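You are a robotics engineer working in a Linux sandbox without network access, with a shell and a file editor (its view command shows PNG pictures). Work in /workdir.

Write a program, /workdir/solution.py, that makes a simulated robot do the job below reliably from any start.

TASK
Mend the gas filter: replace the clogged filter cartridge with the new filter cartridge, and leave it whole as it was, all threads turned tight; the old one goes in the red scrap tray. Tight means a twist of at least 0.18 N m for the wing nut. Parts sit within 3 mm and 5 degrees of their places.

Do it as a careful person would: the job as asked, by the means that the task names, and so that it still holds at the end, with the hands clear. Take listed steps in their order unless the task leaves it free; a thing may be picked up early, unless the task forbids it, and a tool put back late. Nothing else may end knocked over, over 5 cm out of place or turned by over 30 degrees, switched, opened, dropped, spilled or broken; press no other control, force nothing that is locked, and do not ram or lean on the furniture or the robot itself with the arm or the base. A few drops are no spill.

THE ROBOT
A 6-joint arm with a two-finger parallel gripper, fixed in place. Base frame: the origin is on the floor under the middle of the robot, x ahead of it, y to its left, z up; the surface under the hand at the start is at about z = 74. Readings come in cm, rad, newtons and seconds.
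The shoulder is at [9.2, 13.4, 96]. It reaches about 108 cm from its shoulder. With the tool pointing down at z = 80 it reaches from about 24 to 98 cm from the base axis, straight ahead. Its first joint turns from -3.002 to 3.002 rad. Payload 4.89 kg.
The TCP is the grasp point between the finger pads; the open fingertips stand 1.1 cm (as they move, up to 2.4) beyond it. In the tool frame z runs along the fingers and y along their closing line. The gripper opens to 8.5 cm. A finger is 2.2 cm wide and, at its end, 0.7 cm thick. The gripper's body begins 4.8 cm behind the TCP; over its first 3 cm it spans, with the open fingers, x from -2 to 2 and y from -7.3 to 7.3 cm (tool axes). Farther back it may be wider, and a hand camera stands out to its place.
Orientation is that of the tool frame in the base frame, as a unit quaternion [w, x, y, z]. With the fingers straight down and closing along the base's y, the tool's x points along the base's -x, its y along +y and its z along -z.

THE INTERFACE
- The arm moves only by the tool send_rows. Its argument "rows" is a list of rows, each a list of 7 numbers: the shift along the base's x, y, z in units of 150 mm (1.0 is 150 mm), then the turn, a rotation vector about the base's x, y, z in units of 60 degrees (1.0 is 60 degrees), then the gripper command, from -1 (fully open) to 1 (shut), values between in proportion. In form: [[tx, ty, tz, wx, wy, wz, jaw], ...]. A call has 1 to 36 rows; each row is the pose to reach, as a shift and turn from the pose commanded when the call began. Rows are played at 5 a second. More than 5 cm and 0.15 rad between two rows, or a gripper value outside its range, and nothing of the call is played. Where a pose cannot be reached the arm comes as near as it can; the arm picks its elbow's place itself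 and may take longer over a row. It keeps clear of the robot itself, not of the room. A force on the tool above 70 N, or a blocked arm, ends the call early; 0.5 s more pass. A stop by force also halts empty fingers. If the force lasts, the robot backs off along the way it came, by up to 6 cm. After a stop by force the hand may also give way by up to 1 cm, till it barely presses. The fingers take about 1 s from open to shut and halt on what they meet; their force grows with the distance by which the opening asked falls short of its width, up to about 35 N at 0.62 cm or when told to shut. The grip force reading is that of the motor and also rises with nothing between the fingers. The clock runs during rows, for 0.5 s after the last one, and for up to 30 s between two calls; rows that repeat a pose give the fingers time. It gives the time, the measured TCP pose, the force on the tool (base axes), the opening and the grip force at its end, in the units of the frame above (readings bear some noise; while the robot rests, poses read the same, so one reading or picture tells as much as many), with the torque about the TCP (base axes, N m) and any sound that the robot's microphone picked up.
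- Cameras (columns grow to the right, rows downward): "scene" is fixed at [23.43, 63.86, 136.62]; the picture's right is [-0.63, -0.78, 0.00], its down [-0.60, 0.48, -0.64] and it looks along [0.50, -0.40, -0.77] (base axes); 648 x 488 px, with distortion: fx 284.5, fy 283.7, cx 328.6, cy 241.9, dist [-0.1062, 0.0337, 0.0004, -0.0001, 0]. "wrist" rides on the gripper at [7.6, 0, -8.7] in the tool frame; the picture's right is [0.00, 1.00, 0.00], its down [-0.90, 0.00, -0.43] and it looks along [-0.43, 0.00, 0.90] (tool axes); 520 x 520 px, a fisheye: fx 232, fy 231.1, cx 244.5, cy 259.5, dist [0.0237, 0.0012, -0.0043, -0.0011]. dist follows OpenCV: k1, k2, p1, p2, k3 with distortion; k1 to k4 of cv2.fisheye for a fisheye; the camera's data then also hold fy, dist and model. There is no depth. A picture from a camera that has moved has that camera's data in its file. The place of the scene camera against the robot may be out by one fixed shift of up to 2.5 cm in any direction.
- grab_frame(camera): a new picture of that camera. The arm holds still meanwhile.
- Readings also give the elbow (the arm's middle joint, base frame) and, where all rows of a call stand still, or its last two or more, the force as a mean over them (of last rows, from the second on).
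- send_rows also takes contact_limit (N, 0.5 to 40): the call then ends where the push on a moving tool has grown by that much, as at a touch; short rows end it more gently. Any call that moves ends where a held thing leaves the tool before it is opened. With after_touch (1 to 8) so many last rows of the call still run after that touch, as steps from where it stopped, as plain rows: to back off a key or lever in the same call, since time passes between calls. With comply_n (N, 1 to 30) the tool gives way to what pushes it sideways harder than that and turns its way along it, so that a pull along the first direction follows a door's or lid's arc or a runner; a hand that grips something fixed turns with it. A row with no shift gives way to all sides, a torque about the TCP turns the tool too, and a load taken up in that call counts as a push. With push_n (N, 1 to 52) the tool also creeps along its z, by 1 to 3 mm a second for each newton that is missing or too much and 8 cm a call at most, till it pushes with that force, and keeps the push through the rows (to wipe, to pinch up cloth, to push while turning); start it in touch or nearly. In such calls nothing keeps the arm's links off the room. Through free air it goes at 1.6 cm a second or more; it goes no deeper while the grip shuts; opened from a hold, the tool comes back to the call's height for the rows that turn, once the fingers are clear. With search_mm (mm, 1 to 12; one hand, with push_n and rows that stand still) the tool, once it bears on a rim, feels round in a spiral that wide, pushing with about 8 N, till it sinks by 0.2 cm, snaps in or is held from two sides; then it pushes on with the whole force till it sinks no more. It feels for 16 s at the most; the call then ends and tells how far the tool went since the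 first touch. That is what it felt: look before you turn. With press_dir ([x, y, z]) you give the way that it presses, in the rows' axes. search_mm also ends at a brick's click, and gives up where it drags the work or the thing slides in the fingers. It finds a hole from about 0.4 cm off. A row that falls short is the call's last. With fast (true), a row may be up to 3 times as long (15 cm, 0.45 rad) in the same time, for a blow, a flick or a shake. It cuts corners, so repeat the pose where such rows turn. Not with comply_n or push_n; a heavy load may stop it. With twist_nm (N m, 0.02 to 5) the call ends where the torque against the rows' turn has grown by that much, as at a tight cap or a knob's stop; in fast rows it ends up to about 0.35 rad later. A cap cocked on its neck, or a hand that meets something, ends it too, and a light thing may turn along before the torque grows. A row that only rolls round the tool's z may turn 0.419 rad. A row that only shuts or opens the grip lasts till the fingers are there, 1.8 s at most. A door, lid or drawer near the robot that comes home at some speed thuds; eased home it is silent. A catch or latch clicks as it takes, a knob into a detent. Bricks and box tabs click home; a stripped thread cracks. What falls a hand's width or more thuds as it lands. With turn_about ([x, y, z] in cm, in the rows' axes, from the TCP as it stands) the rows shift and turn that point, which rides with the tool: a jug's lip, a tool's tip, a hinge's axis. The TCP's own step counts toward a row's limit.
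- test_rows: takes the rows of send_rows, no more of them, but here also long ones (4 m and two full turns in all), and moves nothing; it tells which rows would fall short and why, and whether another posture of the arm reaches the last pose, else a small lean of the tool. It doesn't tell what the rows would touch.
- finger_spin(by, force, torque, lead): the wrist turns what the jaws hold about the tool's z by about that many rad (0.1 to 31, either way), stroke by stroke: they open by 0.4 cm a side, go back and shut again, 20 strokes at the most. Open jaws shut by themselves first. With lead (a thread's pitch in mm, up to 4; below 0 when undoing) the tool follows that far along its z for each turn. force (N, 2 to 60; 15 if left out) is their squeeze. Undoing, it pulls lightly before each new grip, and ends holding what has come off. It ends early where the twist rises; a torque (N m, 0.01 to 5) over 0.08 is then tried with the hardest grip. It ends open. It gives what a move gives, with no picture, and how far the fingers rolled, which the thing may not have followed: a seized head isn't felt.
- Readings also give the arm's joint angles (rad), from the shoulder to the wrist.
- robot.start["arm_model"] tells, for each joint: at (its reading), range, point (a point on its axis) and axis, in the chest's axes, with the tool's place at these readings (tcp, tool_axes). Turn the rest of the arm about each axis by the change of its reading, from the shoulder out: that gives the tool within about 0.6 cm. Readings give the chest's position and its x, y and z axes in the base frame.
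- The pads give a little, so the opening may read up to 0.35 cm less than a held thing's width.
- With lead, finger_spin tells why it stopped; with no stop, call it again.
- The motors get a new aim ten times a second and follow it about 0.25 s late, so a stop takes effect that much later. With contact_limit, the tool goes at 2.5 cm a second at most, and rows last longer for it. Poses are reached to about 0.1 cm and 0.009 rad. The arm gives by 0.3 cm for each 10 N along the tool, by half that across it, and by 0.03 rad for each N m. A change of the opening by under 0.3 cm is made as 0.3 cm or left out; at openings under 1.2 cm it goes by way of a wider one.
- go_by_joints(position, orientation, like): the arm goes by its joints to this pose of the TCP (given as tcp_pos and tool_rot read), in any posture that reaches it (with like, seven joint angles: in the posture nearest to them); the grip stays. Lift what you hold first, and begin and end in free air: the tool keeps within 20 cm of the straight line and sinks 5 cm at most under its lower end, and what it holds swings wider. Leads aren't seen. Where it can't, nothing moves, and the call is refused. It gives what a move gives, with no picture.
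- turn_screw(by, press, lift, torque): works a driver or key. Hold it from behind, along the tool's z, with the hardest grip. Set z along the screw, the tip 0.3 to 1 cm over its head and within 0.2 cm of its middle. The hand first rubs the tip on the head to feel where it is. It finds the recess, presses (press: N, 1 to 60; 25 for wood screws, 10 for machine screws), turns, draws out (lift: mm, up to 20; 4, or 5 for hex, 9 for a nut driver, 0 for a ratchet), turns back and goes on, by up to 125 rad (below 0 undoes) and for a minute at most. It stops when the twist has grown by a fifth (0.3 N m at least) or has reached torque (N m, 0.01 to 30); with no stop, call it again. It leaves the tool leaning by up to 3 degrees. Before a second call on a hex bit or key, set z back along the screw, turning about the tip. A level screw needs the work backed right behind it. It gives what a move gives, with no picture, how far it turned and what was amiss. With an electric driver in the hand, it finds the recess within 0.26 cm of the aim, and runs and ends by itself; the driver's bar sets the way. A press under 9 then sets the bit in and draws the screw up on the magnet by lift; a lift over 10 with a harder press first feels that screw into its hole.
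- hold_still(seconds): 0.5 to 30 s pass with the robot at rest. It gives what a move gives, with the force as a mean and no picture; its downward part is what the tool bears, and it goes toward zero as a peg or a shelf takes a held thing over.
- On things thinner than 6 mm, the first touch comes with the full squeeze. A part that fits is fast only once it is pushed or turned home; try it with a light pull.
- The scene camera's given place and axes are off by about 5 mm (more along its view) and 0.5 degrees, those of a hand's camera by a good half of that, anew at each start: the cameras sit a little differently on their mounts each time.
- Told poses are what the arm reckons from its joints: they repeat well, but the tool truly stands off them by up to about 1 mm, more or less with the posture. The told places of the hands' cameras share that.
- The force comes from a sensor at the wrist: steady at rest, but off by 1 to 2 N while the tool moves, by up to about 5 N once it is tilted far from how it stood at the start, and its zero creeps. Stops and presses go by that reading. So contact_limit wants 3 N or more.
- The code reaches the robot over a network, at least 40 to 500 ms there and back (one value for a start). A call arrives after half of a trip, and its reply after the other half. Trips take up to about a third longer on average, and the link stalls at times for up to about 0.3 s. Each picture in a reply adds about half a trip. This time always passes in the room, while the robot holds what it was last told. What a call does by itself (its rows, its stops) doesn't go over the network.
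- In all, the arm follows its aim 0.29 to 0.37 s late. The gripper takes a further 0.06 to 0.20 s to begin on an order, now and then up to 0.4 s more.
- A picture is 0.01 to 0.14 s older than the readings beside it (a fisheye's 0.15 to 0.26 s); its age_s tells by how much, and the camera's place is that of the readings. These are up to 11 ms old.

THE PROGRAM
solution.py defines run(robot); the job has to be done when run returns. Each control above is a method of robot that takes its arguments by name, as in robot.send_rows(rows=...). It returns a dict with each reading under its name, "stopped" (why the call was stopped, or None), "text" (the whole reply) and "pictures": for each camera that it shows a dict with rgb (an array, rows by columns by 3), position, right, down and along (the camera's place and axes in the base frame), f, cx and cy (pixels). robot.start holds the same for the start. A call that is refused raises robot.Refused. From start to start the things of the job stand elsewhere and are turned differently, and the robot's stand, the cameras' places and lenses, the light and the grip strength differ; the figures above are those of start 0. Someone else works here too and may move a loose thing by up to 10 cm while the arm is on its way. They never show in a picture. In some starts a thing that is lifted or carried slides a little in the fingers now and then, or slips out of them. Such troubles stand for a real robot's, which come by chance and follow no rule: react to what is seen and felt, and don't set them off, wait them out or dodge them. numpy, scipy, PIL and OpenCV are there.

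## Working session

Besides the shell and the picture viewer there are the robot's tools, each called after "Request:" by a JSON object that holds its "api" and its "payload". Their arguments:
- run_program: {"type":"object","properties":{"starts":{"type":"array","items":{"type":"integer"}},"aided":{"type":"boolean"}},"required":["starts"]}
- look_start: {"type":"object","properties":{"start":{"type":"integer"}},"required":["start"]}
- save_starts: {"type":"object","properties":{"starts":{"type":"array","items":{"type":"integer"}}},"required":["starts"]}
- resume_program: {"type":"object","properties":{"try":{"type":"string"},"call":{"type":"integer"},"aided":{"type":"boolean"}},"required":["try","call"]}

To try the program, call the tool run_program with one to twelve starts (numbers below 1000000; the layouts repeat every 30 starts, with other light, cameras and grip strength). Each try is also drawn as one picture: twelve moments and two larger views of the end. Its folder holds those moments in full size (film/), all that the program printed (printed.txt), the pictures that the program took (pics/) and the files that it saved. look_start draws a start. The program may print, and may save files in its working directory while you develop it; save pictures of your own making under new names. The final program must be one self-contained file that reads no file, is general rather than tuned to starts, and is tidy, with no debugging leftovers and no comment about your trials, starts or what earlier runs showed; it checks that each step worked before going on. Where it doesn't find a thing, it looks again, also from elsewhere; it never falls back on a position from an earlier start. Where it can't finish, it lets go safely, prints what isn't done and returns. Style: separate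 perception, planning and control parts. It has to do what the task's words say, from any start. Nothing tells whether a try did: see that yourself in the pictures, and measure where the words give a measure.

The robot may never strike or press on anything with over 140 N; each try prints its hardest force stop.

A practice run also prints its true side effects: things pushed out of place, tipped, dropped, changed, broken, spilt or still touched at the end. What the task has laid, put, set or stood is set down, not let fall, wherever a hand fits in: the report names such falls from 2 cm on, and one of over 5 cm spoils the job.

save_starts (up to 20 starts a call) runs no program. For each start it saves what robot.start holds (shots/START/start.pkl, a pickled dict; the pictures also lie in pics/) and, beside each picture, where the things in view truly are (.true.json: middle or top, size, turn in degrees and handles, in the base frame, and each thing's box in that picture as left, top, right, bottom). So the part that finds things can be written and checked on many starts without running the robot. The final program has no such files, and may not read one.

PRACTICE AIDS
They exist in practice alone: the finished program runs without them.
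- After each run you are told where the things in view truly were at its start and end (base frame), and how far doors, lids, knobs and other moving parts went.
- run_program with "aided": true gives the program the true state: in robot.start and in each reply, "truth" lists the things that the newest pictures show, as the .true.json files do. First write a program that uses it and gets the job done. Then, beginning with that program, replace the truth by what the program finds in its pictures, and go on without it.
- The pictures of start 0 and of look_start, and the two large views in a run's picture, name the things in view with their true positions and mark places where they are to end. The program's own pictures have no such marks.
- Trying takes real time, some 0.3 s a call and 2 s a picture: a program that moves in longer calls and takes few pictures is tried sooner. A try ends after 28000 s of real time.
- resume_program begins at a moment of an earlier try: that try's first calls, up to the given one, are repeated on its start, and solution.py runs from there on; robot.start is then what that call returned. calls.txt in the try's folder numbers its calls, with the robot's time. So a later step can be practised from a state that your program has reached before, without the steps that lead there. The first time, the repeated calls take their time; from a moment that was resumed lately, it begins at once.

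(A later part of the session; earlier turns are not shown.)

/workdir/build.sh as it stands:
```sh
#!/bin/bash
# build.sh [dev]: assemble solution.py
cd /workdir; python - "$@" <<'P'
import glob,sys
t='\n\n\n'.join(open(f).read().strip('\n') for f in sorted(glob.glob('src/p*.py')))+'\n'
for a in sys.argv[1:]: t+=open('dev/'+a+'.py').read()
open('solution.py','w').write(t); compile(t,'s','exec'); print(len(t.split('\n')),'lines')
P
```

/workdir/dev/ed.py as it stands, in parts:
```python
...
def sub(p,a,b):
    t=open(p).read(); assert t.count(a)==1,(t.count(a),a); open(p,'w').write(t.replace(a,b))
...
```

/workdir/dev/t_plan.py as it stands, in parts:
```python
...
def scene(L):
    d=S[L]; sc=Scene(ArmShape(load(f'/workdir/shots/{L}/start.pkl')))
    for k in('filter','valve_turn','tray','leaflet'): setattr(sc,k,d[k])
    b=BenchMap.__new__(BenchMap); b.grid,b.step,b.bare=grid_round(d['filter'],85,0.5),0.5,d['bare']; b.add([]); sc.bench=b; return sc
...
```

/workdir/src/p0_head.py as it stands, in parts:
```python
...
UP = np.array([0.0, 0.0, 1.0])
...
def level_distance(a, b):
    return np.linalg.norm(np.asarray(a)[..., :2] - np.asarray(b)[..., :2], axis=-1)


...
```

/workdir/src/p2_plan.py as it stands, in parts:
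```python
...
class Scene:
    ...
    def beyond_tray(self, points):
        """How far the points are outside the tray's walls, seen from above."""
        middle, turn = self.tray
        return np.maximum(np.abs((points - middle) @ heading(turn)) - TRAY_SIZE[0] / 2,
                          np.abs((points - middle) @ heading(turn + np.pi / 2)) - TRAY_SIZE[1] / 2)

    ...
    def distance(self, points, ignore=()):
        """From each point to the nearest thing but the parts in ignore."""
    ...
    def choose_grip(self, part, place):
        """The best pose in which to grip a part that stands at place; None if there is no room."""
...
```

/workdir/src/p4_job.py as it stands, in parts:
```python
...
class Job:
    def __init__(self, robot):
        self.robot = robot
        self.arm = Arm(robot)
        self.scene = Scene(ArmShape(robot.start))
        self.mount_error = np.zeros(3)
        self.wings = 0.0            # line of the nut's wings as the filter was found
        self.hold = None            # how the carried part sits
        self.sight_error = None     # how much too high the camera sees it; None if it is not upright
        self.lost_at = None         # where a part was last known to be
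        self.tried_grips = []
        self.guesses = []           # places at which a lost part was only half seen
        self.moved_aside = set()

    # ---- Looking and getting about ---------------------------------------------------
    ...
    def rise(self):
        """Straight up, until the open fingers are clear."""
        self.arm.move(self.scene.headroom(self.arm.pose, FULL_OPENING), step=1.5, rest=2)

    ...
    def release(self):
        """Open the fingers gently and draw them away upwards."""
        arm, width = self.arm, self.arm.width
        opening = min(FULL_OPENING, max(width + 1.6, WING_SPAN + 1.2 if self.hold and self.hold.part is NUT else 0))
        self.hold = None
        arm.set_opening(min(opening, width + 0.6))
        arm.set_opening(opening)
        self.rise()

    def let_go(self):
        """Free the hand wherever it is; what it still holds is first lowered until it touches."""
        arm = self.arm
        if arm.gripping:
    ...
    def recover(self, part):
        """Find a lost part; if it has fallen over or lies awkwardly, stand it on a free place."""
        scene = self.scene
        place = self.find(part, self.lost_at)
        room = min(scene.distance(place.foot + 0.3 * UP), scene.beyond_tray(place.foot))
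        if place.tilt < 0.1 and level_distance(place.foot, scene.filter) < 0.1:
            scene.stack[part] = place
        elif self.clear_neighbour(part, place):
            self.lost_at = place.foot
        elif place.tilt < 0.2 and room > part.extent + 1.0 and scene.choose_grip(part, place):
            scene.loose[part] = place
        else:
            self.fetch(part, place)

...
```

```bash
cd /workdir; cat dev/ed.py; cat dev/logger.py | head -80; cat dev/meas.py; cat dev/brief.sh; ls runs | tail -5
```

```text
H,V,P,C,J=['/workdir/src/'+x for x in ('p0_head.py','p1_perc.py','p2_plan.py','p3_ctrl.py','p4_job.py')]
def sub(p,a,b):
    t=open(p).read(); assert t.count(a)==1,(t.count(a),a); open(p,'w').write(t.replace(a,b))
def cut(p,a,b,new):
    t=open(p).read(); i=t.index(a); j=t.index(b,i+1) if b else len(t); open(p,'w').write(t[:i]+new+t[j:])


# ---- practice only ----
import pickle as _pk, time as _tm, traceback as _tb
_LOG=open('log.txt','w'); _DEPTH=[0]; _FRAMES=[]; _N=[0]; _CLK=[0.0]
def _w(*a): _LOG.write('%4d %5.1f '%(_N[0],_CLK[0])+'  '*_DEPTH[0]+' '.join(map(str,a))+'\n'); _LOG.flush()
def _f(x):
    if isinstance(x,Part): return x.name.split()[-1] if 'cartridge' not in x.name else x.name.split()[0]
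    if isinstance(x,Pose): return 'P(%s y%.0f l%.0f)'%(_f(x.pos),np.degrees(x.yaw),np.degrees(x.lean))
    if isinstance(x,Placement): return 'Pl(%s w%.0f%s)'%(_f(x.foot),np.degrees(x.wings),'' if x.axis[2]>0.999 else ' t%.0f h%.0f'%(np.degrees(x.tilt),np.degrees(direction(x.axis))))
    if isinstance(x,Hold): return 'H(%s l%.1f w%.0f)'%(_f(x.inside.foot),np.degrees(x.lean),np.degrees(x.inside.wings))
    if isinstance(x,View): return 'V%s'%x.picture.get('n','')
    if isinstance(x,np.ndarray): return '['+' '.join('%.2f'%v for v in x)+']' if x.ndim==1 and x.size<9 else 'arr'
    if isinstance(x,(float,np.floating)): return '%.2f'%x
    if isinstance(x,(list,tuple)): return '('+','.join(_f(v) for v in x[:8])+')'
    if x is None or isinstance(x,(str,int,bool,np.bool_)): return str(x)[:70]
    return getattr(x,'__name__','.')
def _wrapm(cls,name):
    fn=getattr(cls,name)
    def g(self,*a,**k):
        _w('>',name,*map(_f,a)); _DEPTH[0]+=1
        try: r=fn(self,*a,**k)
        except BaseException as e:
            _DEPTH[0]-=1; _w('!',name,type(e).__name__,e)
            if not isinstance(e,(JobError,PartLost)) and _DEPTH[0]==0: _w(_tb.format_exc())
            raise
        _DEPTH[0]-=1
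        if r is not None or name in('take_hold','watch_hold','locate'): _w('<',name,_f(r if r is not None or name=='locate' else self.hold))
        return r
    g.__name__=name; setattr(cls,name,g)
def _wrapf(name):
    fn=globals()[name]
    def g(*a,**k):
        t=_tm.process_time(); r=fn(*a,**k); _w('=',name,*[_f(x) for x in a[:2] if isinstance(x,(Part,View)) or isinstance(x,list) and isinstance(x[0],View)],'->',_f(r),'%.1fs'%(_tm.process_time()-t)); return r
    globals()[name]=g
for _n,_v in list(vars(Job).items()):
    if callable(_v) and _n not in('__init__','look','check_grip','steps','look_from','try_view','travel','rise','carry_over','look_round'): _wrapm(Job,_n)
for _n in('best_place','refine_standing','fit_height','find_valve_turn','likely_spots','fit_silhouette','calibrate','wing_angle','find_tray','find_leaflet',"fit_on_post","hole_contrast"):
    if _n in globals(): _wrapf(_n)

_JOB=[None]; _init=Job.__init__
def _i(self,r): _init(self,r); _JOB[0]=self
Job.__init__=_i
_SHORT={'wing nut':'nut','filter bowl':'bowl','swarf catcher ring':'ring','clogged filter cartridge':'clogged','new filter cartridge':'new','red scrap tray':'tray'}
class _Proxy:
    def __init__(s,r): s.r=r; s.start=r.start; s.Refused=r.Refused; s.last=r.start; s.seen={}
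    def send_rows(s,**k):
        try: r=s.r.send_rows(**k)
        except s.Refused as e: _w('REFUSED',e); raise
        _N[0]+=1; _CLK[0]=r['clock']; s.last=r
        j=r['joint angles']; extra=[l for l in r['text'].split('\n') if 'sound' in l.lower() or 'hear' in l.lower()]
        _w('.',len(k['rows']),*(['SHORT'] if 'out of reach' in r['text'] else []),*[a[:7] for a in k if a!='rows'],r['tcp_pos'],'y%.0f'%np.degrees(j[0]-j[-1]),'F',r.get('mean force',r['force']),'T',r['ft_torque'][2],'w',r['width'],'g',r['gripper_force'],('STOP '+r['stopped'][:110]) if r['stopped'] else '',*extra)
        if 'search_mm' in k: _w('TEXT',r['text'][:400].replace('\n',' | '))
        return r
    def grab_frame(s,**k):
        r=s.r.grab_frame(**k); _N[0]+=1; p=r['pictures'][k['camera']]; p['n']=_N[0]
        q={a:b for a,b in p.items() if a!='rgb'}
        _FRAMES.append(dict(n=_N[0],cam=k['camera'],pic=q,png=cv2.imencode('.png',p['rgb'])[1],mount=_JOB[0].mount_error.copy(),filter=_JOB[0].scene.filter,hold=None if _JOB[0].hold is None else dict(part=_f(_JOB[0].hold.part),foot=_JOB[0].hold.inside.foot,lean=_JOB[0].hold.lean,axes=_JOB[0].hold.inside.axes),known=None if _JOB[0].scene.bench is None else [x.astype(np.float32) for x in _JOB[0].scene.pieces()],sight=_JOB[0].sight_error,truth=r.get('truth'),last={a:b for a,b in s.last.items() if a not in('pictures','truth')}))
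        ch=[]
        for t in r.get('truth') or []:
            if t['name'] in _SHORT:
                v='%s%s y%.0f t%.0f'%(_SHORT[t['name']],t['centre'],t['yaw'],t['tilt'])
                if s.seen.get(t['name'])!=v: ch.append(v)
                s.seen[t['name']]=v
        _w('PIC',*ch)
        return r
    def __getattr__(s,n):
        f=getattr(s.r,n)
        def g(**k):
            r=f(**k); _N[0]+=1; _w('.',n,r.get('text','')[:200].replace('\n',' | ')); return r
        return g
_run=run
def run(robot):
    try: _run(_Proxy(robot))
    except BaseException: _w(_tb.format_exc()); print('CRASH',_tb.format_exc()[-300:])
    finally: _pk.dump(_FRAMES,open('frames.pkl','wb'))
from lib import *
import collections
rows=collections.defaultdict(list); snd=collections.Counter(); fmax=0
for d in sorted(sum([glob.glob('/workdir/runs/%s_*'%g) for g in sys.argv[1:]],[])):
    R=Run(d.split('/')[-1])
    for p in ('new','ring','bowl','nut'):
        t=next((R.truth(n,p) for n in sorted(R.fr)[::-1] if R.truth(n,p)),None)
        if t: rows[p].append((level_distance(t['centre'],R.truth(max(R.fr),'nut')['centre'] if R.truth(max(R.fr),'nut') else R.filter),t['centre'][2],min(t['tilt'],180-t['tilt'])))
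    i=max(k for k,l in enumerate(R.log) if '< tighten_nut' in l)
    rows['twist'].append((float(re.search(r' T (\S+)',R.log[i-2]).group(1)),))
    for l in R.log:
        m=re.search(r'heard: (.*)',l)
        if m: snd[m.group(1)[:30]]+=1
        m=re.search(r' F \[(\S+), (\S+), (\S+)\]',l)
        if m: fmax=max(fmax,np.linalg.norm(list(map(float,m.groups()))))
for k,v in rows.items(): print(k,len(v),np.min(v,0).round(2),np.max(v,0).round(2))
print(dict(snd),'largest end force',round(fmax,1))
#!/bin/bash
# brief.sh run from to part
awk -v a=$2 -v b=$3 '$1>=a && $1<=b' /workdir/runs/$1/log.txt | grep -E "> fetch|PIC .*$4|STOP|! (fetch|transfer|pick|find)|> pick_from|< confirm|< descend|< find |> stand_on|< lower_onto" | sed -E 's/ +/ /g; s/STOP stopped in/S/; s/, / /g; s/: the force.*//; s/; the comm.*//; s/ T -?[0-9.]+//' | python3 -c "
import sys,re
for l in sys.stdin:
    l=re.sub(r'(?!$4)\b(nut|ring|clogged|new|tray|bowl)\[[^]]*\] y-?\d+ t\d+ ?','',l.rstrip()); w=l.split(); print(' '.join(w[:1]+w[2:])[:115])"
045_start375
045_start378
045_start381
045_start385
045_start388
```

```bash
cd /workdir; grep -n "> pick_from_bench nut" runs/045_start378/log.txt | tail -8; L=$(grep -n "> pick_from_bench nut" runs/045_start378/log.txt | tail -3 | head -1 | cut -d: -f1); sed -n "$L,+28p" runs/045_start378/log.txt | cut -c1-200
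```

```text
2657:1175 2494.4   > pick_from_bench nut
2722:1203 2552.4   > pick_from_bench nut
2789:1231 2610.4   > pick_from_bench nut
2842:1254 2659.2   > pick_from_bench nut
2909:1282 2717.3   > pick_from_bench nut
2990:1315 2784.2   > pick_from_bench nut
3041:1338 2833.8   > pick_from_bench nut
3122:1371 2901.3   > pick_from_bench nut
1315 2784.2   > pick_from_bench nut
1316 2791.0     . 26 [62.97, -56.48, 86.92] y-15 F [-0.14, 0.74, 1.39] T 0.03 w 8.53 g 0.0 
1317 2791.0     PIC
1317 2791.0     > locate nut (V1317) [62.74 -56.41 74.00] 13
1317 2791.0       = best_place (V1317) -> ([62.59 -56.56 74.00],0.73) 0.0s
1317 2791.0     < locate Pl([62.59 -56.56 74.00] w0)
1317 2791.0     > confirm nut V1317 [62.59 -56.56 74.00]
1317 2791.0       = refine_standing V1317 nut -> ([62.83 -56.39 74.00],0.57) 0.0s
1317 2791.0       = wing_angle (V1317) -> (0.14,0.81) 0.0s
1317 2791.0   ! pick_from_bench PartLost 
1317 2791.0   > let_go
1317 2791.0     > release
1318 2792.5       . 1 [62.97, -56.48, 86.91] y-15 F [0.0, 0.88, 1.41] T 0.05 w 8.53 g 0.0 
1319 2793.6       . 1 [62.96, -56.48, 86.91] y-15 F [-0.01, 0.89, 1.43] T 0.04 w 8.53 g 0.1 
1320 2795.1       . 3 [62.96, -56.48, 86.91] y-15 F [-0.02, 0.86, 1.41] T 0.04 w 8.53 g 0.0 
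1320 2795.1   > recover nut
1320 2795.1     > find nut [62.97 -56.48 86.92]
1320 2795.1       > find_on_filter nut
1321 2798.7         . 14 [58.82, -67.08, 90.25] y65 F [-0.52, 0.46, 0.78] T 0.02 w 8.53 g 0.0 
1322 2798.7         PIC
1323 2803.6         . 18 [58.15, -62.12, 90.2] y-50 F [-0.37, -0.19, 0.42] T 0.02 w 8.53 g 0.0 
1324 2803.6         PIC
1325 2808.5         . 18 [63.01, -63.57, 90.16] y-165 F [-0.76, 0.04, 0.99] T 0.02 w 8.53 g 0.0 
1326 2808.5         PIC
1326 2808.5         = fit_on_post (V1322,V1324,V1326) nut -> (Pl([60.10 -64.30 85.30] w0),0.39) 0.1s
1326 2808.5         = likely_spots (V1322,V1324,V1326) nut -> ([65.58 -58.46 84.32]) 0.0s
1326 2808.5         = fit_silhouette (V1322,V1324,V1326) nut -> (Pl([66.19 -58.90 84.32] w-13),0.15) 0.3s
1326 2808.5       > search nut [62.97 -56.48 86.92]
1327 2811.2         . 5 [65.69, -55.61, 93.93] y-159 F [-0.73, 0.23, 0.7] T 0.02 w 8.53 g 0.0 
```

```bash
cd /workdir; L=$(grep -n "> fetch nut" runs/045_start365/log.txt | tail -12 | head -1 | cut -d: -f1); sed -n "$L,+14p" runs/045_start365/log.txt | cut -c1-220; grep "> fetch nut" runs/045_start365/log.txt | tail -34 | cut -c1-120 | head -14; grep -o "nut\[[^]]*\] y-*[0-9]* t[0-9]*" runs/045_start365/log.txt | tail -8;  grep -o "tray\[[^]]*\] y-*[0-9]* t[0-9]*" runs/045_start365/log.txt | tail -4
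```

```text
1659 3918.0     > fetch nut Pl([57.42 16.75 75.92] w-127 t88 h143)
1660 3925.0       . 24 [55.72, 18.81, 83.56] y61 F [0.4, 0.7, 0.5] T -0.04 w 5.64 g 0.1 
1661 3928.5       . 13 [55.15, 18.43, 83.76] y159 F [0.03, 0.58, 2.38] T -0.05 w 5.64 g 0.0 
1662 3932.2       . 14 contact [55.12, 18.44, 79.02] y158 F [-0.1, 0.7, 3.0] T -0.01 w 5.64 g 0.1 STOP stopped in row 14: the force on the tool changed by as much as was asked; the commanded pose now lies on the r
1663 3934.3       . 6 [55.12, 18.4, 84.04] y158 F [0.13, 0.62, 1.23] T -0.14 w 5.64 g 0.0 
1663 3934.3     ! fetch PartLost 
1663 3934.3   ! recover PartLost 
1663 3934.3   > let_go
1663 3934.3     > release
1664 3935.9       . 1 [55.12, 18.4, 84.04] y158 F [0.27, 0.63, 1.16] T -0.07 w 6.23 g 0.0 
1665 3937.4       . 1 [55.12, 18.4, 84.04] y158 F [0.3, 0.66, 1.14] T -0.1 w 7.25 g 0.1 
1666 3938.9       . 3 [55.12, 18.4, 84.04] y158 F [0.29, 0.68, 1.16] T -0.11 w 7.25 g 0.1 
1666 3938.9   > recover nut
1666 3938.9     > find nut [55.12 18.40 84.04]
1666 3938.9       > search nut [55.12 18.40 84.04]
 273 593.2     > fetch nut Pl([51.65 61.02 75.26] w29 t115 h-61)
 348 758.6     > fetch nut Pl([47.60 40.08 74.25] w55 t4 h58)
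 423 925.2     > fetch nut Pl([41.62 45.02 75.30] w-139 t115 h130)
 610 1376.4     > fetch nut Pl([57.70 22.40 75.88] w-33 t117 h-125)
 748 1717.2     > fetch nut Pl([57.60 22.47 75.88] w-29 t117 h-121)
 773 1780.9     > fetch nut Pl([57.86 22.44 75.87] w-31 t116 h-122)
 797 1837.1     > fetch nut Pl([57.91 22.42 75.78] w-29 t115 h-121)
 823 1897.3     > fetch nut Pl([58.11 22.14 76.12] w-17 t123 h-111)
 855 1972.6     > fetch nut Pl([58.03 21.49 75.87] w-50 t116 h-140)
 881 2033.1     > fetch nut Pl([58.22 21.23 75.80] w-47 t113 h-138)
 905 2088.4     > fetch nut Pl([58.26 21.26 75.82] w-47 t115 h-139)
 929 2145.1     > fetch nut Pl([58.30 21.19 75.82] w-48 t114 h-139)
 949 2193.9     > fetch nut Pl([58.48 20.94 75.78] w-41 t114 h-132)
 981 2265.9     > fetch nut Pl([58.63 19.67 75.90] w-78 t112 h-169)
nut[58.7, 18.6, 75.3] y125 t90
nut[56.8, 17.4, 75.2] y55 t90
nut[56.8, 17.4, 75.3] y55 t90
nut[56.9, 17.4, 75.3] y55 t90
nut[56.9, 17.3, 75.3] y55 t90
nut[56.8, 17.1, 75.3] y55 t90
nut[57.1, 17.0, 75.3] y56 t90
nut[57.3, 17.3, 75.3] y56 t90
tray[53.9, 22.2, 75.5] y-100 t0
tray[53.8, 22.0, 75.5] y-100 t0
tray[54.1, 21.9, 75.5] y-100 t0
tray[54.3, 22.2, 75.5] y-100 t0
```

```bash
cd /workdir; cat > /tmp/e.py <<'E'
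from ed import *
sub(J,"""        self.moved_aside = set()
""","""        self.failed_picks = []      # places at which a standing part could not be taken in the plain way
        self.moved_aside = set()
""")
sub(J,"""                self.rise()
        raise PartLost

    def descend_round""","""                self.rise()
        self.failed_picks.append(scene.loose[part].foot)
        raise PartLost

    def descend_round""")
sub(J,"""        room = min(scene.distance(place.foot + 0.3 * UP), scene.beyond_tray(place.foot))
""","""        room = min(scene.distance(place.foot + 0.3 * UP), scene.beyond_tray(place.foot))
        untried = all(level_distance(place.foot, foot) > 1.5 for foot in self.failed_picks)
""")
sub(J,"""elif place.tilt < 0.2 and room > part.extent + 1.0 and scene.choose_grip(part, place):""","""elif untried and place.tilt < 0.2 and room > part.extent + 1.0 and scene.choose_grip(part, place):""")
E
PYTHONPATH=dev python /tmp/e.py; ./build.sh logger; awk 'length>120' src/*.py
```

```text
2180 lines
```

Request:
{"api": "run_program", "payload": {"starts": [400,401,402,403,404,405,406,407,408,409,410,411], "aided": true}}

```text
start 400: the program ran to its end; ended at 638 s after 315 calls; force stops 0; side effects: none; picture: runs/046_start400/film.png
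truly, at the start (base frame, cm): new filter cartridge middle [55.4, 53.8, 76.2], turned -69.0 degrees; filter bowl middle [59.5, 40.0, 81.3], turned -90.0 degrees; wing nut middle [59.5, 40.0, 85.4], turned -90.0 degrees; scrap top [62.3, 12.5, 74.4], turned -87.0 degrees
truly, at the end (base frame, cm): filter bowl middle [59.5, 40.0, 81.3], turned -77.0 degrees; wing nut middle [59.5, 40.0, 85.4], turned -96.0 degrees; clogged filter cartridge middle [62.4, 12.4, 76.6], turned -105.0 degrees; scrap top [62.3, 12.5, 74.4], turned -87.0 degrees; red scrap tray middle [62.3, 12.5, 75.5], turned -87.0 degrees; ear defenders middle [95.0, -12.0, 78.1], turned -60.0 degrees
The filter is mended.

start 401: the program ran to its end; ended at 715 s after 325 calls; force stops 0; side effects: none; picture: runs/046_start401/film.png
truly, at the start (base frame, cm): new filter cartridge middle [90.4, -58.1, 76.2], turned 53.0 degrees; filter bowl middle [60.0, -59.5, 81.3], turned -180.0 degrees; wing nut middle [60.0, -59.5, 85.4], turned -180.0 degrees; scrap top [33.3, -54.5, 74.4], turned 165.0 degrees; red scrap tray middle [33.3, -54.5, 75.5], turned 165.0 degrees
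truly, at the end (base frame, cm): filter bowl middle [60.0, -59.5, 81.3], turned -174.0 degrees; wing nut middle [60.0, -59.5, 85.4], turned 165.0 degrees; clogged filter cartridge middle [33.0, -54.6, 76.6], turned 149.0 degrees; scrap top [33.3, -54.5, 74.4], turned 165.0 degrees; red scrap tray middle [33.3, -54.5, 75.5], turned 165.0 degrees; filter leaflet middle [55.9, -86.9, 87.3], turned 163.0 degrees
The filter is mended.

start 402: the program ran to its end; ended at 605 s after 321 calls; force stops 0; side effects: none; picture: runs/046_start402/film.png
truly, at the start (base frame, cm): new filter cartridge middle [45.4, 55.3, 76.2], turned 32.0 degrees; filter bowl middle [54.5, 50.0, 81.3], turned -90.0 degrees; wing nut middle [54.5, 50.0, 85.4], turned -90.0 degrees; scrap top [52.2, 26.9, 74.4], turned -109.0 degrees; red scrap tray middle [52.2, 26.9, 75.5], turned -109.0 degrees
truly, at the end (base frame, cm): filter bowl middle [54.5, 50.0, 81.3], turned -78.0 degrees; wing nut middle [54.5, 50.0, 85.4], turned -101.0 degrees; clogged filter cartridge middle [52.5, 27.0, 76.6], turned -119.0 degrees; scrap top [52.2, 26.9, 74.4], turned -109.0 degrees; red scrap tray middle [52.2, 26.9, 75.5], turned -109.0 degrees; filter leaflet middle [76.5, 61.4, 87.3], turned -73.0 degrees
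The filter is mended.

start 403: the program ran to its end; ended at 583 s after 319 calls; force stops 0; side effects: none; picture: runs/046_start403/film.png
truly, at the start (base frame, cm): new filter cartridge middle [59.7, -50.0, 76.2], turned 160.0 degrees; filter bowl middle [60.0, -64.5, 81.3], turned -180.0 degrees; wing nut middle [60.0, -64.5, 85.4], turned -180.0 degrees; scrap top [38.2, -53.3, 74.4], turned -158.0 degrees; red scrap tray middle [38.2, -53.3, 75.5], turned -158.0 degrees
truly, at the end (base frame, cm): filter bowl middle [60.0, -64.5, 81.3], turned -169.0 degrees; wing nut middle [60.0, -64.5, 85.4], turned 170.0 degrees; clogged filter cartridge middle [38.5, -53.5, 76.6], turned 180.0 degrees; scrap top [38.2, -53.3, 74.4], turned -158.0 degrees; red scrap tray middle [38.2, -53.3, 75.5], turned -158.0 degrees
The filter is mended.

start 404: the program ran to its end; ended at 611 s after 326 calls; force stops 0; side effects: none; picture: runs/046_start404/film.png
truly, at the start (base frame, cm): new filter cartridge middle [71.0, 62.6, 76.2], turned 108.0 degrees; filter bowl middle [59.5, 55.0, 81.3], turned -90.0 degrees; wing nut middle [59.5, 55.0, 85.4], turned -90.0 degrees; scrap top [59.8, 28.5, 74.4], turned -74.0 degrees; red scrap tray middle [59.8, 28.5, 75.5], turned -74.0 degrees
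truly, at the end (base frame, cm): filter bowl middle [59.5, 55.1, 81.3], turned -88.0 degrees; wing nut middle [59.5, 55.0, 85.4], turned -103.0 degrees; clogged filter cartridge middle [59.5, 28.5, 76.6], turned -90.0 degrees; scrap top [59.8, 28.5, 74.4], turned -74.0 degrees; red scrap tray middle [59.8, 28.5, 75.5], turned -74.0 degrees; filter leaflet middle [91.3, 47.6, 87.3], turned -93.0 degrees
The filter is mended.

start 405: the program ran to its end; ended at 607 s after 332 calls; force stops 0; side effects: none; picture: runs/046_start405/film.png
truly, at the start (base frame, cm): new filter cartridge middle [66.2, 56.5, 76.2], turned 108.0 degrees; filter bowl middle [64.5, 45.0, 81.3], turned -90.0 degrees; wing nut middle [64.5, 45.0, 85.4], turned -90.0 degrees; scrap top [65.4, 18.5, 74.4], turned -100.0 degrees
truly, at the end (base frame, cm): filter bowl middle [64.5, 45.0, 81.3], turned -88.0 degrees; wing nut middle [64.5, 45.0, 85.4], turned -105.0 degrees; clogged filter cartridge middle [66.1, 18.4, 76.6], turned -105.0 degrees; scrap top [65.4, 18.5, 74.4], turned -100.0 degrees; red scrap tray middle [65.4, 18.5, 75.5], turned -100.0 degrees; filter leaflet middle [85.5, 39.6, 87.3], turned -91.0 degrees
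The filter is mended.

start 406: the program ran to its end; ended at 697 s after 345 calls; force stops 0; side effects: none; picture: runs/046_start406/film.png
truly, at the start (base frame, cm): new filter cartridge middle [52.1, 50.8, 76.2], turned 102.0 degrees; filter bowl middle [64.5, 40.0, 81.3], turned -90.0 degrees; wing nut middle [64.5, 40.0, 85.4], turned -90.0 degrees; scrap top [58.7, 16.6, 74.4], turned -121.0 degrees; red scrap tray middle [58.7, 16.6, 75.5], turned -121.0 degrees
truly, at the end (base frame, cm): filter bowl middle [64.5, 40.0, 81.3], turned -78.0 degrees; wing nut middle [64.5, 40.0, 85.4], turned -101.0 degrees; clogged filter cartridge middle [58.5, 16.6, 76.6], turned -135.0 degrees; scrap top [58.7, 16.6, 74.4], turned -121.0 degrees; red scrap tray middle [58.7, 16.6, 75.5], turned -121.0 degrees
The filter is mended.

start 407: the program ran to its end; ended at 921 s after 430 calls; force stops 0; side effects: none; picture: runs/046_start407/film.png
truly, at the start (base frame, cm): new filter cartridge middle [63.3, 40.8, 76.2], turned -59.0 degrees; filter bowl middle [54.5, 45.0, 81.3], turned -90.0 degrees; wing nut middle [54.5, 45.0, 85.4], turned -90.0 degrees; scrap top [47.9, 18.4, 74.4], turned -51.0 degrees; red scrap tray middle [47.9, 18.4, 75.5], turned -51.0 degrees
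truly, at the end (base frame, cm): filter bowl middle [54.5, 45.0, 81.3], turned -71.0 degrees; wing nut middle [54.5, 45.0, 85.4], turned 80.0 degrees; clogged filter cartridge middle [47.5, 18.0, 76.6], turned -103.0 degrees; scrap top [47.9, 18.4, 74.4], turned -51.0 degrees; red scrap tray middle [47.9, 18.4, 75.5], turned -51.0 degrees
The filter is mended.

start 408: the program ran to its end; ended at 619 s after 321 calls; force stops 0; side effects: none; picture: runs/046_start408/film.png
truly, at the start (base frame, cm): new filter cartridge middle [67.9, -53.1, 76.2], turned 136.0 degrees; filter bowl middle [60.0, -64.5, 81.3], turned -180.0 degrees; wing nut middle [60.0, -64.5, 85.4], turned -180.0 degrees; scrap top [42.9, -61.2, 74.4], turned -157.0 degrees
truly, at the end (base frame, cm): filter bowl middle [60.0, -64.5, 81.3], turned -159.0 degrees; wing nut middle [60.0, -64.5, 85.4], turned 169.0 degrees; clogged filter cartridge middle [42.6, -61.4, 76.6], turned 179.0 degrees; scrap top [42.9, -61.2, 74.4], turned -157.0 degrees; red scrap tray middle [42.9, -61.2, 75.5], turned -157.0 degrees; filter leaflet middle [66.9, -89.5, 87.3], turned -172.0 degrees
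The filter is mended.

start 409: the program ran to its end; ended at 828 s after 378 calls; force stops 0; side effects: none; picture: runs/046_start409/film.png
truly, at the start (base frame, cm): new filter cartridge middle [59.4, 68.5, 76.2], turned -29.0 degrees; filter bowl middle [54.5, 50.0, 81.3], turned -90.0 degrees; wing nut middle [54.5, 50.0, 85.4], turned -90.0 degrees; scrap top [43.0, 26.4, 74.4], turned -78.0 degrees; red scrap tray middle [43.0, 26.4, 75.5], turned -78.0 degrees
truly, at the end (base frame, cm): filter bowl middle [54.5, 50.0, 81.3], turned -79.0 degrees; wing nut middle [54.5, 50.0, 85.4], turned -97.0 degrees; clogged filter cartridge middle [43.1, 26.4, 76.6], turned -105.0 degrees; scrap top [43.0, 26.4, 74.4], turned -78.0 degrees; red scrap tray middle [43.0, 26.4, 75.5], turned -78.0 degrees
The filter is mended.

start 410: the program ran to its end; ended at 725 s after 353 calls; force stops 0; side effects: none; picture: runs/046_start410/film.png
truly, at the start (base frame, cm): new filter cartridge middle [59.7, 58.6, 76.2], turned -86.0 degrees; filter bowl middle [59.5, 45.0, 81.3], turned -90.0 degrees; wing nut middle [59.5, 45.0, 85.4], turned -90.0 degrees; scrap top [57.9, 25.1, 74.4], turned -87.0 degrees
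truly, at the end (base frame, cm): filter bowl middle [59.5, 45.0, 81.3], turned -105.0 degrees; wing nut middle [59.5, 45.0, 85.4], turned -107.0 degrees; clogged filter cartridge middle [58.0, 25.6, 76.6], turned -105.0 degrees; scrap top [57.9, 25.1, 74.4], turned -87.0 degrees; red scrap tray middle [57.9, 25.1, 75.5], turned -87.0 degrees; filter leaflet middle [85.5, 39.1, 87.3], turned -78.0 degrees
The filter is mended.

start 411: the program ran to its end; ended at 629 s after 321 calls; force stops 0; side effects: none; picture: runs/046_start411/film.png
truly, at the start (base frame, cm): new filter cartridge middle [46.9, 24.8, 76.2], turned -11.0 degrees; filter bowl middle [59.5, 40.0, 81.3], turned -90.0 degrees; wing nut middle [59.5, 40.0, 85.4], turned -90.0 degrees; scrap top [58.3, 24.6, 74.4], turned -102.0 degrees
truly, at the end (base frame, cm): filter bowl middle [59.5, 40.0, 81.3], turned -103.0 degrees; wing nut middle [59.5, 40.0, 85.4], turned -98.0 degrees; clogged filter cartridge middle [58.5, 24.5, 76.6], turned -120.0 degrees; scrap top [58.3, 24.6, 74.4], turned -102.0 degrees; red scrap tray middle [58.3, 24.6, 75.5], turned -102.0 degrees; filter leaflet middle [83.0, 40.9, 87.3], turned -75.0 degrees
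The filter is mended.
```

```bash
cd /workdir; dev/py dev/meas.py 046; for s in 407 409 410 406; do echo == $s; grep -E "! |> fetch|> recover|heard" runs/046_start$s/log.txt | cut -c1-170 | head -14; done
```

```text
new 12 [ 0.  80.6  0. ] [ 0.  80.6  0. ]
ring 12 [ 0.  83.3  0. ] [ 0.  83.3  0. ]
bowl 12 [ 0.  81.3  0. ] [ 0.1 81.3  0. ]
nut 12 [ 0.  85.4  0. ] [ 0.  85.4  0. ]
twist 12 [0.34] [0.52]
{'thud': 2} largest end force 15.0
== 407
 160 329.6     . 20 [49.16, 24.47, 94.87] y43 F [0.3, -0.4, -0.4] T 0.0 w 2.76 g 0.0 STOP stopped in row 12: the held thing left the tool; the commanded pose is now the m
 160 329.6   ! put_in_tray PartLost 
 163 334.1   > recover clogged
 175 361.9     > fetch clogged Pl([49.70 28.86 74.00] w34)
 186 396.5   > recover clogged
 220 468.8   ! pick_from_bench PartLost 
 223 473.4   > recover new
 269 574.0     ! lift PartLost 
 269 574.0   ! pick_from_bench PartLost 
 272 578.2   > recover ring
== 409
 115 233.8     . 11 [42.13, 49.87, 88.99] y113 F [0.4, 0.1, 0.1] T 0.01 w 0.68 g 0.0 STOP stopped in row 7: the held thing left the tool; the commanded pose is now the me
 115 233.8   ! park PartLost 
 118 239.1   > recover nut
 130 265.9     > fetch nut Pl([46.57 59.14 75.41] w-155 t118 h116)
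 143 307.8   > recover nut
== 410
 225 461.1     ! lift PartLost 
 225 461.1   ! pick_from_bench PartLost 
 228 465.9   > recover nut
== 406
 221 439.7     ! lift PartLost 
 221 439.7   ! pick_from_bench PartLost 
 224 444.6   > recover nut
```

Request:
{"api": "run_program", "payload": {"starts": [412,413,414,415,416,417,418,419,420,421,422,423], "aided": true}}

```text
start 412: the program ran to its end; ended at 642 s after 325 calls; force stops 0; side effects: none; picture: runs/047_start412/film.png
truly, at the start (base frame, cm): new filter cartridge middle [58.5, 61.5, 76.2], turned 13.0 degrees; filter bowl middle [59.5, 45.0, 81.3], turned -90.0 degrees; wing nut middle [59.5, 45.0, 85.4], turned -90.0 degrees; scrap top [48.9, 23.1, 74.4], turned -93.0 degrees; red scrap tray middle [48.9, 23.1, 75.5], turned -93.0 degrees
truly, at the end (base frame, cm): filter bowl middle [59.5, 45.0, 81.3], turned -77.0 degrees; wing nut middle [59.5, 45.0, 85.4], turned -99.0 degrees; clogged filter cartridge middle [49.1, 22.9, 76.6], turned -105.0 degrees; scrap top [48.9, 23.1, 74.4], turned -93.0 degrees; red scrap tray middle [48.9, 23.1, 75.5], turned -93.0 degrees
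The filter is mended.

start 413: the program ran to its end; ended at 703 s after 348 calls; force stops 0; side effects: none; picture: runs/047_start413/film.png
truly, at the start (base frame, cm): new filter cartridge middle [59.7, 82.4, 76.2], turned -76.0 degrees; filter bowl middle [64.5, 60.0, 81.3], turned -90.0 degrees; wing nut middle [64.5, 60.0, 85.4], turned -90.0 degrees; scrap top [55.0, 38.2, 74.4], turned -64.0 degrees
truly, at the end (base frame, cm): filter bowl middle [64.5, 60.0, 81.3], turned -80.0 degrees; wing nut middle [64.5, 60.0, 85.4], turned 76.0 degrees; clogged filter cartridge middle [55.0, 38.1, 76.6], turned -90.0 degrees; scrap top [55.0, 38.2, 74.4], turned -64.0 degrees; red scrap tray middle [55.0, 38.2, 75.5], turned -64.0 degrees
The filter is mended.

start 414: the program ran to its end; ended at 611 s after 317 calls; force stops 0; side effects: none; picture: runs/047_start414/film.png
truly, at the start (base frame, cm): new filter cartridge middle [45.9, 56.6, 76.2], turned 54.0 degrees; filter bowl middle [54.5, 50.0, 81.3], turned -90.0 degrees; wing nut middle [54.5, 50.0, 85.4], turned -90.0 degrees; scrap top [56.6, 26.8, 74.4], turned -82.0 degrees
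truly, at the end (base frame, cm): filter bowl middle [54.5, 49.9, 81.3], turned -90.0 degrees; wing nut middle [54.5, 50.0, 85.4], turned -99.0 degrees; clogged filter cartridge middle [56.6, 26.6, 76.6], turned -105.0 degrees; scrap top [56.6, 26.8, 74.4], turned -82.0 degrees; red scrap tray middle [56.6, 26.8, 75.5], turned -82.0 degrees; filter leaflet middle [79.4, 52.0, 87.3], turned -78.0 degrees
The filter is mended.

start 415: the program ran to its end; ended at 629 s after 320 calls; force stops 0; side effects: none; picture: runs/047_start415/film.png
truly, at the start (base frame, cm): new filter cartridge middle [71.7, 63.1, 76.2], turned -56.0 degrees; filter bowl middle [54.5, 45.0, 81.3], turned -90.0 degrees; wing nut middle [54.5, 45.0, 85.4], turned -90.0 degrees; scrap top [53.3, 16.9, 74.4], turned -120.0 degrees; red scrap tray middle [53.3, 16.9, 75.5], turned -120.0 degrees; filter leaflet middle [79.1, 32.2, 87.3], turned -81.0 degrees
truly, at the end (base frame, cm): filter bowl middle [54.4, 45.0, 81.3], turned -85.0 degrees; wing nut middle [54.5, 45.0, 85.4], turned -100.0 degrees; clogged filter cartridge middle [53.5, 16.5, 76.6], turned -136.0 degrees; scrap top [53.3, 16.9, 74.4], turned -120.0 degrees; red scrap tray middle [53.3, 16.9, 75.5], turned -120.0 degrees; filter leaflet middle [79.1, 32.2, 87.3], turned -81.0 degrees
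The filter is mended.

start 416: the program ran to its end; ended at 591 s after 323 calls; force stops 0; side effects: none; picture: runs/047_start416/film.png
truly, at the start (base frame, cm): new filter cartridge middle [60.8, 74.5, 76.2], turned -171.0 degrees; filter bowl middle [54.5, 50.0, 81.3], turned -90.0 degrees; wing nut middle [54.5, 50.0, 85.4], turned -90.0 degrees; scrap top [53.3, 23.7, 74.4], turned -58.0 degrees
truly, at the end (base frame, cm): filter bowl middle [54.5, 50.0, 81.3], turned -78.0 degrees; wing nut middle [54.5, 50.0, 85.4], turned -102.0 degrees; clogged filter cartridge middle [53.1, 23.9, 76.6], turned -90.0 degrees; scrap top [53.3, 23.7, 74.4], turned -58.0 degrees; red scrap tray middle [53.3, 23.7, 75.5], turned -58.0 degrees; filter leaflet middle [82.8, 43.8, 87.3], turned -97.0 degrees
The filter is mended.

start 417: the program ran to its end; ended at 625 s after 332 calls; force stops 0; side effects: none; picture: runs/047_start417/film.png
truly, at the start (base frame, cm): new filter cartridge middle [66.2, 75.1, 76.2], turned -14.0 degrees; filter bowl middle [64.5, 50.0, 81.3], turned -90.0 degrees; wing nut middle [64.5, 50.0, 85.4], turned -90.0 degrees; scrap top [59.8, 22.5, 74.4], turned -101.0 degrees; red scrap tray middle [59.8, 22.5, 75.5], turned -101.0 degrees
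truly, at the end (base frame, cm): filter bowl middle [64.5, 50.0, 81.3], turned -88.0 degrees; wing nut middle [64.5, 50.0, 85.4], turned -97.0 degrees; clogged filter cartridge middle [60.1, 22.0, 76.6], turned -124.0 degrees; scrap top [59.8, 22.5, 74.4], turned -101.0 degrees; red scrap tray middle [59.8, 22.5, 75.5], turned -101.0 degrees; filter leaflet middle [88.6, 44.2, 87.3], turned -109.0 degrees
The filter is mended.

start 418: the program ran to its end; ended at 2125 s after 935 calls; force stops 0; side effects: none; picture: runs/047_start418/film.png
truly, at the start (base frame, cm): new filter cartridge middle [65.8, -29.0, 76.2], turned -141.0 degrees; filter bowl middle [54.5, -30.0, 81.3], turned -90.0 degrees; wing nut middle [54.5, -30.0, 85.4], turned -90.0 degrees; scrap top [60.6, -52.3, 74.4], turned -65.0 degrees
truly, at the end (base frame, cm): new filter cartridge middle [54.5, -30.0, 80.6], turned -147.0 degrees; swarf catcher ring middle [45.4, -42.4, 74.5], turned -94.0 degrees; filter bowl middle [54.5, -15.4, 77.0], turned -90.0 degrees; wing nut middle [42.5, -30.1, 75.1], turned -90.0 degrees; clogged filter cartridge middle [60.5, -52.6, 76.6], turned -60.0 degrees; scrap top [60.6, -52.3, 74.4], turned -65.0 degrees; red scrap tray middle [60.6, -52.3, 75.5], turned -65.0 degrees; filter leaflet middle [83.8, -31.2, 87.3], turned -82.0 degrees
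Stopped: the swarf catcher ring could not be put in its place. Not done: fit the ring; fit the bowl; fit and tighten the wing nut; check the tray.

start 419: the program ran to its end; ended at 650 s after 347 calls; force stops 0; side effects: none; picture: runs/047_start419/film.png
truly, at the start (base frame, cm): new filter cartridge middle [54.4, 68.3, 76.2], turned -161.0 degrees; filter bowl middle [59.5, 55.0, 81.3], turned -90.0 degrees; wing nut middle [59.5, 55.0, 85.4], turned -90.0 degrees; scrap top [47.4, 40.6, 74.4], turned -95.0 degrees; red scrap tray middle [47.4, 40.6, 75.5], turned -95.0 degrees
truly, at the end (base frame, cm): filter bowl middle [59.5, 55.0, 81.3], turned -89.0 degrees; wing nut middle [59.5, 55.0, 85.4], turned -101.0 degrees; clogged filter cartridge middle [47.9, 40.5, 76.6], turned -105.0 degrees; scrap top [47.4, 40.6, 74.4], turned -95.0 degrees; red scrap tray middle [47.4, 40.6, 75.5], turned -95.0 degrees
The filter is mended.

start 420: the program ran to its end; ended at 598 s after 321 calls; force stops 0; side effects: none; picture: runs/047_start420/film.png
truly, at the start (base frame, cm): new filter cartridge middle [35.7, 69.8, 76.2], turned 162.0 degrees; filter bowl middle [54.5, 50.0, 81.3], turned -90.0 degrees; wing nut middle [54.5, 50.0, 85.4], turned -90.0 degrees; scrap top [53.9, 34.8, 74.4], turned -90.0 degrees
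truly, at the end (base frame, cm): filter bowl middle [54.5, 50.0, 81.3], turned -101.0 degrees; wing nut middle [54.5, 50.0, 85.4], turned -97.0 degrees; clogged filter cartridge middle [54.0, 34.9, 76.6], turned -105.0 degrees; scrap top [53.9, 34.8, 74.4], turned -90.0 degrees; red scrap tray middle [53.9, 34.8, 75.5], turned -90.0 degrees; filter leaflet middle [76.2, 52.5, 87.3], turned -79.0 degrees
The filter is mended.

start 421: the program ran to its end; ended at 600 s after 325 calls; force stops 0; side effects: none; picture: runs/047_start421/film.png
truly, at the start (base frame, cm): new filter cartridge middle [72.6, 5.9, 76.2], turned -1.0 degrees; filter bowl middle [69.5, -15.0, 81.3], turned -90.0 degrees; wing nut middle [69.5, -15.0, 85.4], turned -90.0 degrees; scrap top [69.0, -35.6, 74.4], turned -73.0 degrees
truly, at the end (base frame, cm): filter bowl middle [69.5, -15.0, 81.3], turned -103.0 degrees; wing nut middle [69.5, -15.0, 85.4], turned -103.0 degrees; clogged filter cartridge middle [69.6, -36.0, 76.6], turned -89.0 degrees; scrap top [69.0, -35.6, 74.4], turned -73.0 degrees; red scrap tray middle [69.0, -35.6, 75.5], turned -73.0 degrees; filter leaflet middle [97.5, -27.4, 87.3], turned -100.0 degrees
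The filter is mended.

start 422: the program ran to its end; ended at 583 s after 323 calls; force stops 0; side effects: none; picture: runs/047_start422/film.png
truly, at the start (base frame, cm): new filter cartridge middle [67.9, 55.4, 76.2], turned -106.0 degrees; filter bowl middle [59.5, 50.0, 81.3], turned -90.0 degrees; wing nut middle [59.5, 50.0, 85.4], turned -90.0 degrees; scrap top [54.9, 23.9, 74.4], turned -55.0 degrees; red scrap tray middle [54.9, 23.9, 75.5], turned -55.0 degrees
truly, at the end (base frame, cm): filter bowl middle [59.5, 50.0, 81.3], turned -78.0 degrees; wing nut middle [59.5, 50.0, 85.4], turned -100.0 degrees; clogged filter cartridge middle [55.0, 23.9, 76.6], turned -90.0 degrees; scrap top [54.9, 23.9, 74.4], turned -55.0 degrees; red scrap tray middle [54.9, 23.9, 75.5], turned -55.0 degrees; filter leaflet middle [84.4, 51.1, 87.3], turned -82.0 degrees
The filter is mended.

start 423: the program ran to its end; ended at 646 s after 328 calls; force stops 0; side effects: none; picture: runs/047_start423/film.png
truly, at the start (base frame, cm): new filter cartridge middle [61.2, 56.8, 76.2], turned 87.0 degrees; filter bowl middle [54.5, 45.0, 81.3], turned -90.0 degrees; wing nut middle [54.5, 45.0, 85.4], turned -90.0 degrees; scrap top [58.8, 18.6, 74.4], turned -107.0 degrees; red scrap tray middle [58.8, 18.6, 75.5], turned -107.0 degrees; ear defenders middle [90.0, -7.0, 78.1], turned -60.0 degrees
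truly, at the end (base frame, cm): filter bowl middle [54.5, 45.0, 81.3], turned -83.0 degrees; wing nut middle [54.5, 45.0, 85.4], turned 79.0 degrees; clogged filter cartridge middle [59.0, 18.5, 76.6], turned -120.0 degrees; scrap top [58.8, 18.6, 74.4], turned -107.0 degrees; red scrap tray middle [58.8, 18.6, 75.5], turned -107.0 degrees; ear defenders middle [90.0, -7.0, 78.1], turned -60.0 degrees
The filter is mended.
```

```bash
cd /workdir; f=runs/047_start418/log.txt; grep -nE "! |> fetch|> recover|heard|> transfer" $f | cut -c1-170 | head -30; L=$(grep -n "> transfer ring" $f | tail -1 | cut -d: -f1); sed -n "$L,+75p" $f | cut -c1-200
```

```text
47:  19  31.0 > transfer nut park
223: 114 216.1 > transfer bowl park
255: 127 248.6 > transfer ring park
287: 140 274.8 > transfer clogged put_in_tray
326: 156 308.5 > transfer new put_on_post
385: 176 347.4 > transfer ring put_on_post
410: 184 360.9   ! pick_from_bench PartLost 
416: 187 364.7   > recover ring
439: 199 390.0     > fetch ring Pl([53.38 -40.12 74.00] w10)
465: 212 426.3   > recover ring
488: 224 449.3     > fetch ring Pl([45.58 -42.41 74.00] w11)
513: 236 480.5   > recover ring
536: 248 505.9     > fetch ring Pl([45.58 -42.41 74.00] w23)
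561: 260 536.5   > recover ring
584: 272 561.9     > fetch ring Pl([45.45 -42.36 74.00] w24)
609: 284 592.8   > recover ring
632: 296 618.2     > fetch ring Pl([45.50 -42.32 74.00] w24)
657: 308 649.0   > recover ring
680: 320 674.6     > fetch ring Pl([45.54 -42.37 74.00] w23)
705: 332 705.4   > recover ring
728: 344 730.8     > fetch ring Pl([45.54 -42.37 74.00] w24)
753: 356 762.0   > recover ring
776: 368 787.4     > fetch ring Pl([45.58 -42.49 74.00] w26)
801: 380 819.5   > recover ring
824: 392 844.8     > fetch ring Pl([45.54 -42.37 74.00] w23)
849: 404 875.9   > recover ring
872: 416 901.3     > fetch ring Pl([45.58 -42.45 74.00] w-1)
897: 428 932.7   > recover ring
920: 440 958.0     > fetch ring Pl([45.61 -42.52 74.00] w3)
945: 452 989.0   > recover ring
 176 347.4 > transfer ring put_on_post
 176 347.4   > pick_from_bench ring
 177 351.1     . 13 [45.49, -42.47, 83.63] y-47 F [-0.01, 0.21, -0.53] T 0.01 w 8.53 g 0.2 
 178 351.1     PIC
 178 351.1     > locate ring (V178) [45.50 -42.45 74.00] 13
 178 351.1       = best_place (V178) -> ([45.40 -42.55 74.00],0.92) 0.0s
 178 351.1     < locate Pl([45.40 -42.55 74.00] w0)
 178 351.1     > confirm ring V178 [45.40 -42.55 74.00]
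 178 351.1       = refine_standing V178 ring -> ([45.45 -42.47 74.00],0.80) 0.0s
 178 351.1     < confirm Pl([45.45 -42.47 74.00] w0)
 178 351.1     > descend_round ring Pl([45.45 -42.47 74.00] w0)
 179 352.8       . 3 [45.39, -42.5, 83.64] y-47 F [-0.06, 0.49, -0.74] T 0.01 w 5.65 g 0.1 
 180 357.0       . 17 contact [45.42, -42.5, 76.48] y-47 F [-0.29, 0.44, 0.07] T 0.02 w 5.65 g 0.0 
 181 357.0       PIC ring[53.3, -40.1, 74.5] y-93 t0
 181 357.0       > confirm ring V181 [45.45 -42.47 74.00]
 181 357.0         = refine_standing V181 ring -> ([44.84 -43.30 74.00],0.24) 0.0s
 181 357.0     < descend_round False
 182 359.5     . 7 [45.42, -42.5, 83.47] y-47 F [0.46, 0.19, -0.11] T -0.02 w 5.65 g 0.0 
 183 360.9     . 3 [45.42, -42.49, 83.66] y-47 F [0.37, 0.63, -0.3] T -0.01 w 8.53 g 0.1 
 184 360.9     PIC
 184 360.9     > locate ring (V184) [45.45 -42.47 74.00] 13
 184 360.9       = best_place (V184) -> ([51.95 -35.07 74.00],0.31) 0.0s
 184 360.9     < locate None
 184 360.9     > confirm ring V184 [45.45 -42.47 74.00]
 184 360.9       = refine_standing V184 ring -> ([45.12 -43.31 74.00],0.15) 0.0s
 184 360.9   ! pick_from_bench PartLost 
 184 360.9   > let_go
 184 360.9     > release
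 185 362.2       . 1 [45.42, -42.49, 83.65] y-47 F [0.4, 0.67, -0.47] T -0.01 w 8.53 g 0.1 
 186 363.2       . 1 [45.42, -42.49, 83.65] y-47 F [0.41, 0.68, -0.47] T -0.01 w 8.53 g 0.1 
 187 364.7       . 3 [45.42, -42.49, 83.65] y-47 F [0.39, 0.69, -0.45] T -0.02 w 8.53 g 0.1 
 187 364.7   > recover ring
 187 364.7     > find ring [45.42 -42.49 83.66]
 187 364.7       > search ring [45.42 -42.49 83.66]
 188 369.1         . 18 [48.36, -41.54, 94.03] y-161 F [0.06, 0.41, -0.48] T 0.0 w 8.53 g 0.1 
 189 369.1         PIC
 190 373.7         . 18 [43.44, -40.29, 94.05] y-47 F [-0.28, 0.05, -0.53] T 0.0 w 8.53 g 0.1 
 191 373.7         PIC
 192 378.4         . 18 [44.33, -45.27, 94.02] y67 F [-0.54, 0.74, -0.25] T -0.01 w 8.53 g 0.0 
 193 378.4         PIC
 193 378.4         = likely_spots (V189,V191,V193) ring -> ([53.30 -40.05 74.00]) 0.1s
 193 378.4         > examine ring [53.30 -40.05 74.00] (V189,V191,V193)
 194 380.7           . 6 [52.46, -42.99, 82.99] y74 F [0.53, 0.02, -0.26] T 0.0 w 8.53 g 0.0 
 195 380.7           PIC
 196 385.4           . 18 [51.0, -38.14, 83.01] y-40 F [0.34, 0.07, -0.46] T -0.01 w 8.53 g 0.1 
 197 385.4           PIC
 198 390.0           . 18 [56.02, -38.78, 83.01] y-155 F [0.06, 0.81, -0.63] T 0.0 w 8.53 g 0.0 
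 199 390.0           PIC
 199 390.0           = fit_silhouette (V195,V197,V199) ring -> (Pl([53.38 -40.12 74.00] w10),0.85) 0.3s
 199 390.0         < examine (Pl([53.38 -40.12 74.00] w10),1.54)
 199 390.0       < search Pl([53.38 -40.12 74.00] w10)
 199 390.0     < find Pl([53.38 -40.12 74.00] w10)
 199 390.0     > clear_neighbour ring Pl([53.38 -40.12 74.00] w10)
 199 390.0     < clear_neighbour False
 199 390.0     > fetch ring Pl([53.38 -40.12 74.00] w10)
 200 396.5       . 23 [54.18, -39.8, 83.26] y7 F [0.2, 0.1, -0.2] T 0.0 w 4.18 g 0.0 
 201 399.9       . 13 [53.38, -40.31, 83.45] y85 F [0.26, 0.83, -0.71] T 0.0 w 4.18 g 0.2 
 202 404.1       . 17 contact [53.37, -40.34, 76.97] y85 F [0.0, 0.4, -0.2] T 0.01 w 4.18 g 0.0 
 203 406.6       . 10 contact [53.39, -40.36, 76.27] y85 F [0.3, 0.6, 0.5] T 0.0 w 4.18 g 0.7 STOP stopped in row 10: the force on the tool changed by as much as was asked; the commanded pose now lies
 204 407.9       . 2 [53.41, -40.34, 76.51] y85 F [0.7, 0.6, -0.3] T 0.01 w 4.18 g 0.2 
 205 409.7       . 3 [53.41, -40.34, 76.52] y85 F [0.46, 0.39, -0.1] T 0.01 w 2.99 g 40.5 
 205 409.7       > lift 7.00
 206 413.7         . 14 contact [53.32, -40.34, 83.42] y85 F [0.4, 0.27, -0.5] T 0.0 w 2.99 g 40.4 
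 206 413.7         > watch_hold
 206 413.7         < watch_hold H([0.03 -0.00 2.41] l5.0 w-105)
 206 413.7       > park
 207 415.8         . 6 [45.44, -42.59, 83.74] y85 F [0.08, 0.61, -0.68] T 0.01 w 2.99 g 41.1 
 207 415.8         > stand_on [45.50 -42.45 74.00] 1.20
 207 415.8           > watch_hold
 207 415.8           < watch_hold H([0.03 -0.00 2.41] l5.0 w-105)
 207 415.8           > lower_onto [45.50 -42.45 74.00] 1.50
 208 419.0             . 12 contact [45.46, -42.59, 77.95] y85 F [-0.1, 0.2, 0.0] T 0.0 w 2.99 g 40.8 
 209 421.7             . 12 contact [45.43, -42.6, 76.52] y85 F [0.1, -0.1, 0.3] T 0.01 w 2.99 g 41.0 STOP stopped in row 10: the force on the tool changed by as much as was asked; the commanded pose 
 209 421.7           < lower_onto 0.11
 209 421.7           > release
 210 422.9             . 1 [45.43, -42.6, 76.52] y85 F [-0.08, -0.02, 0.34] T 0.01 w 3.56 g 0.0 
```

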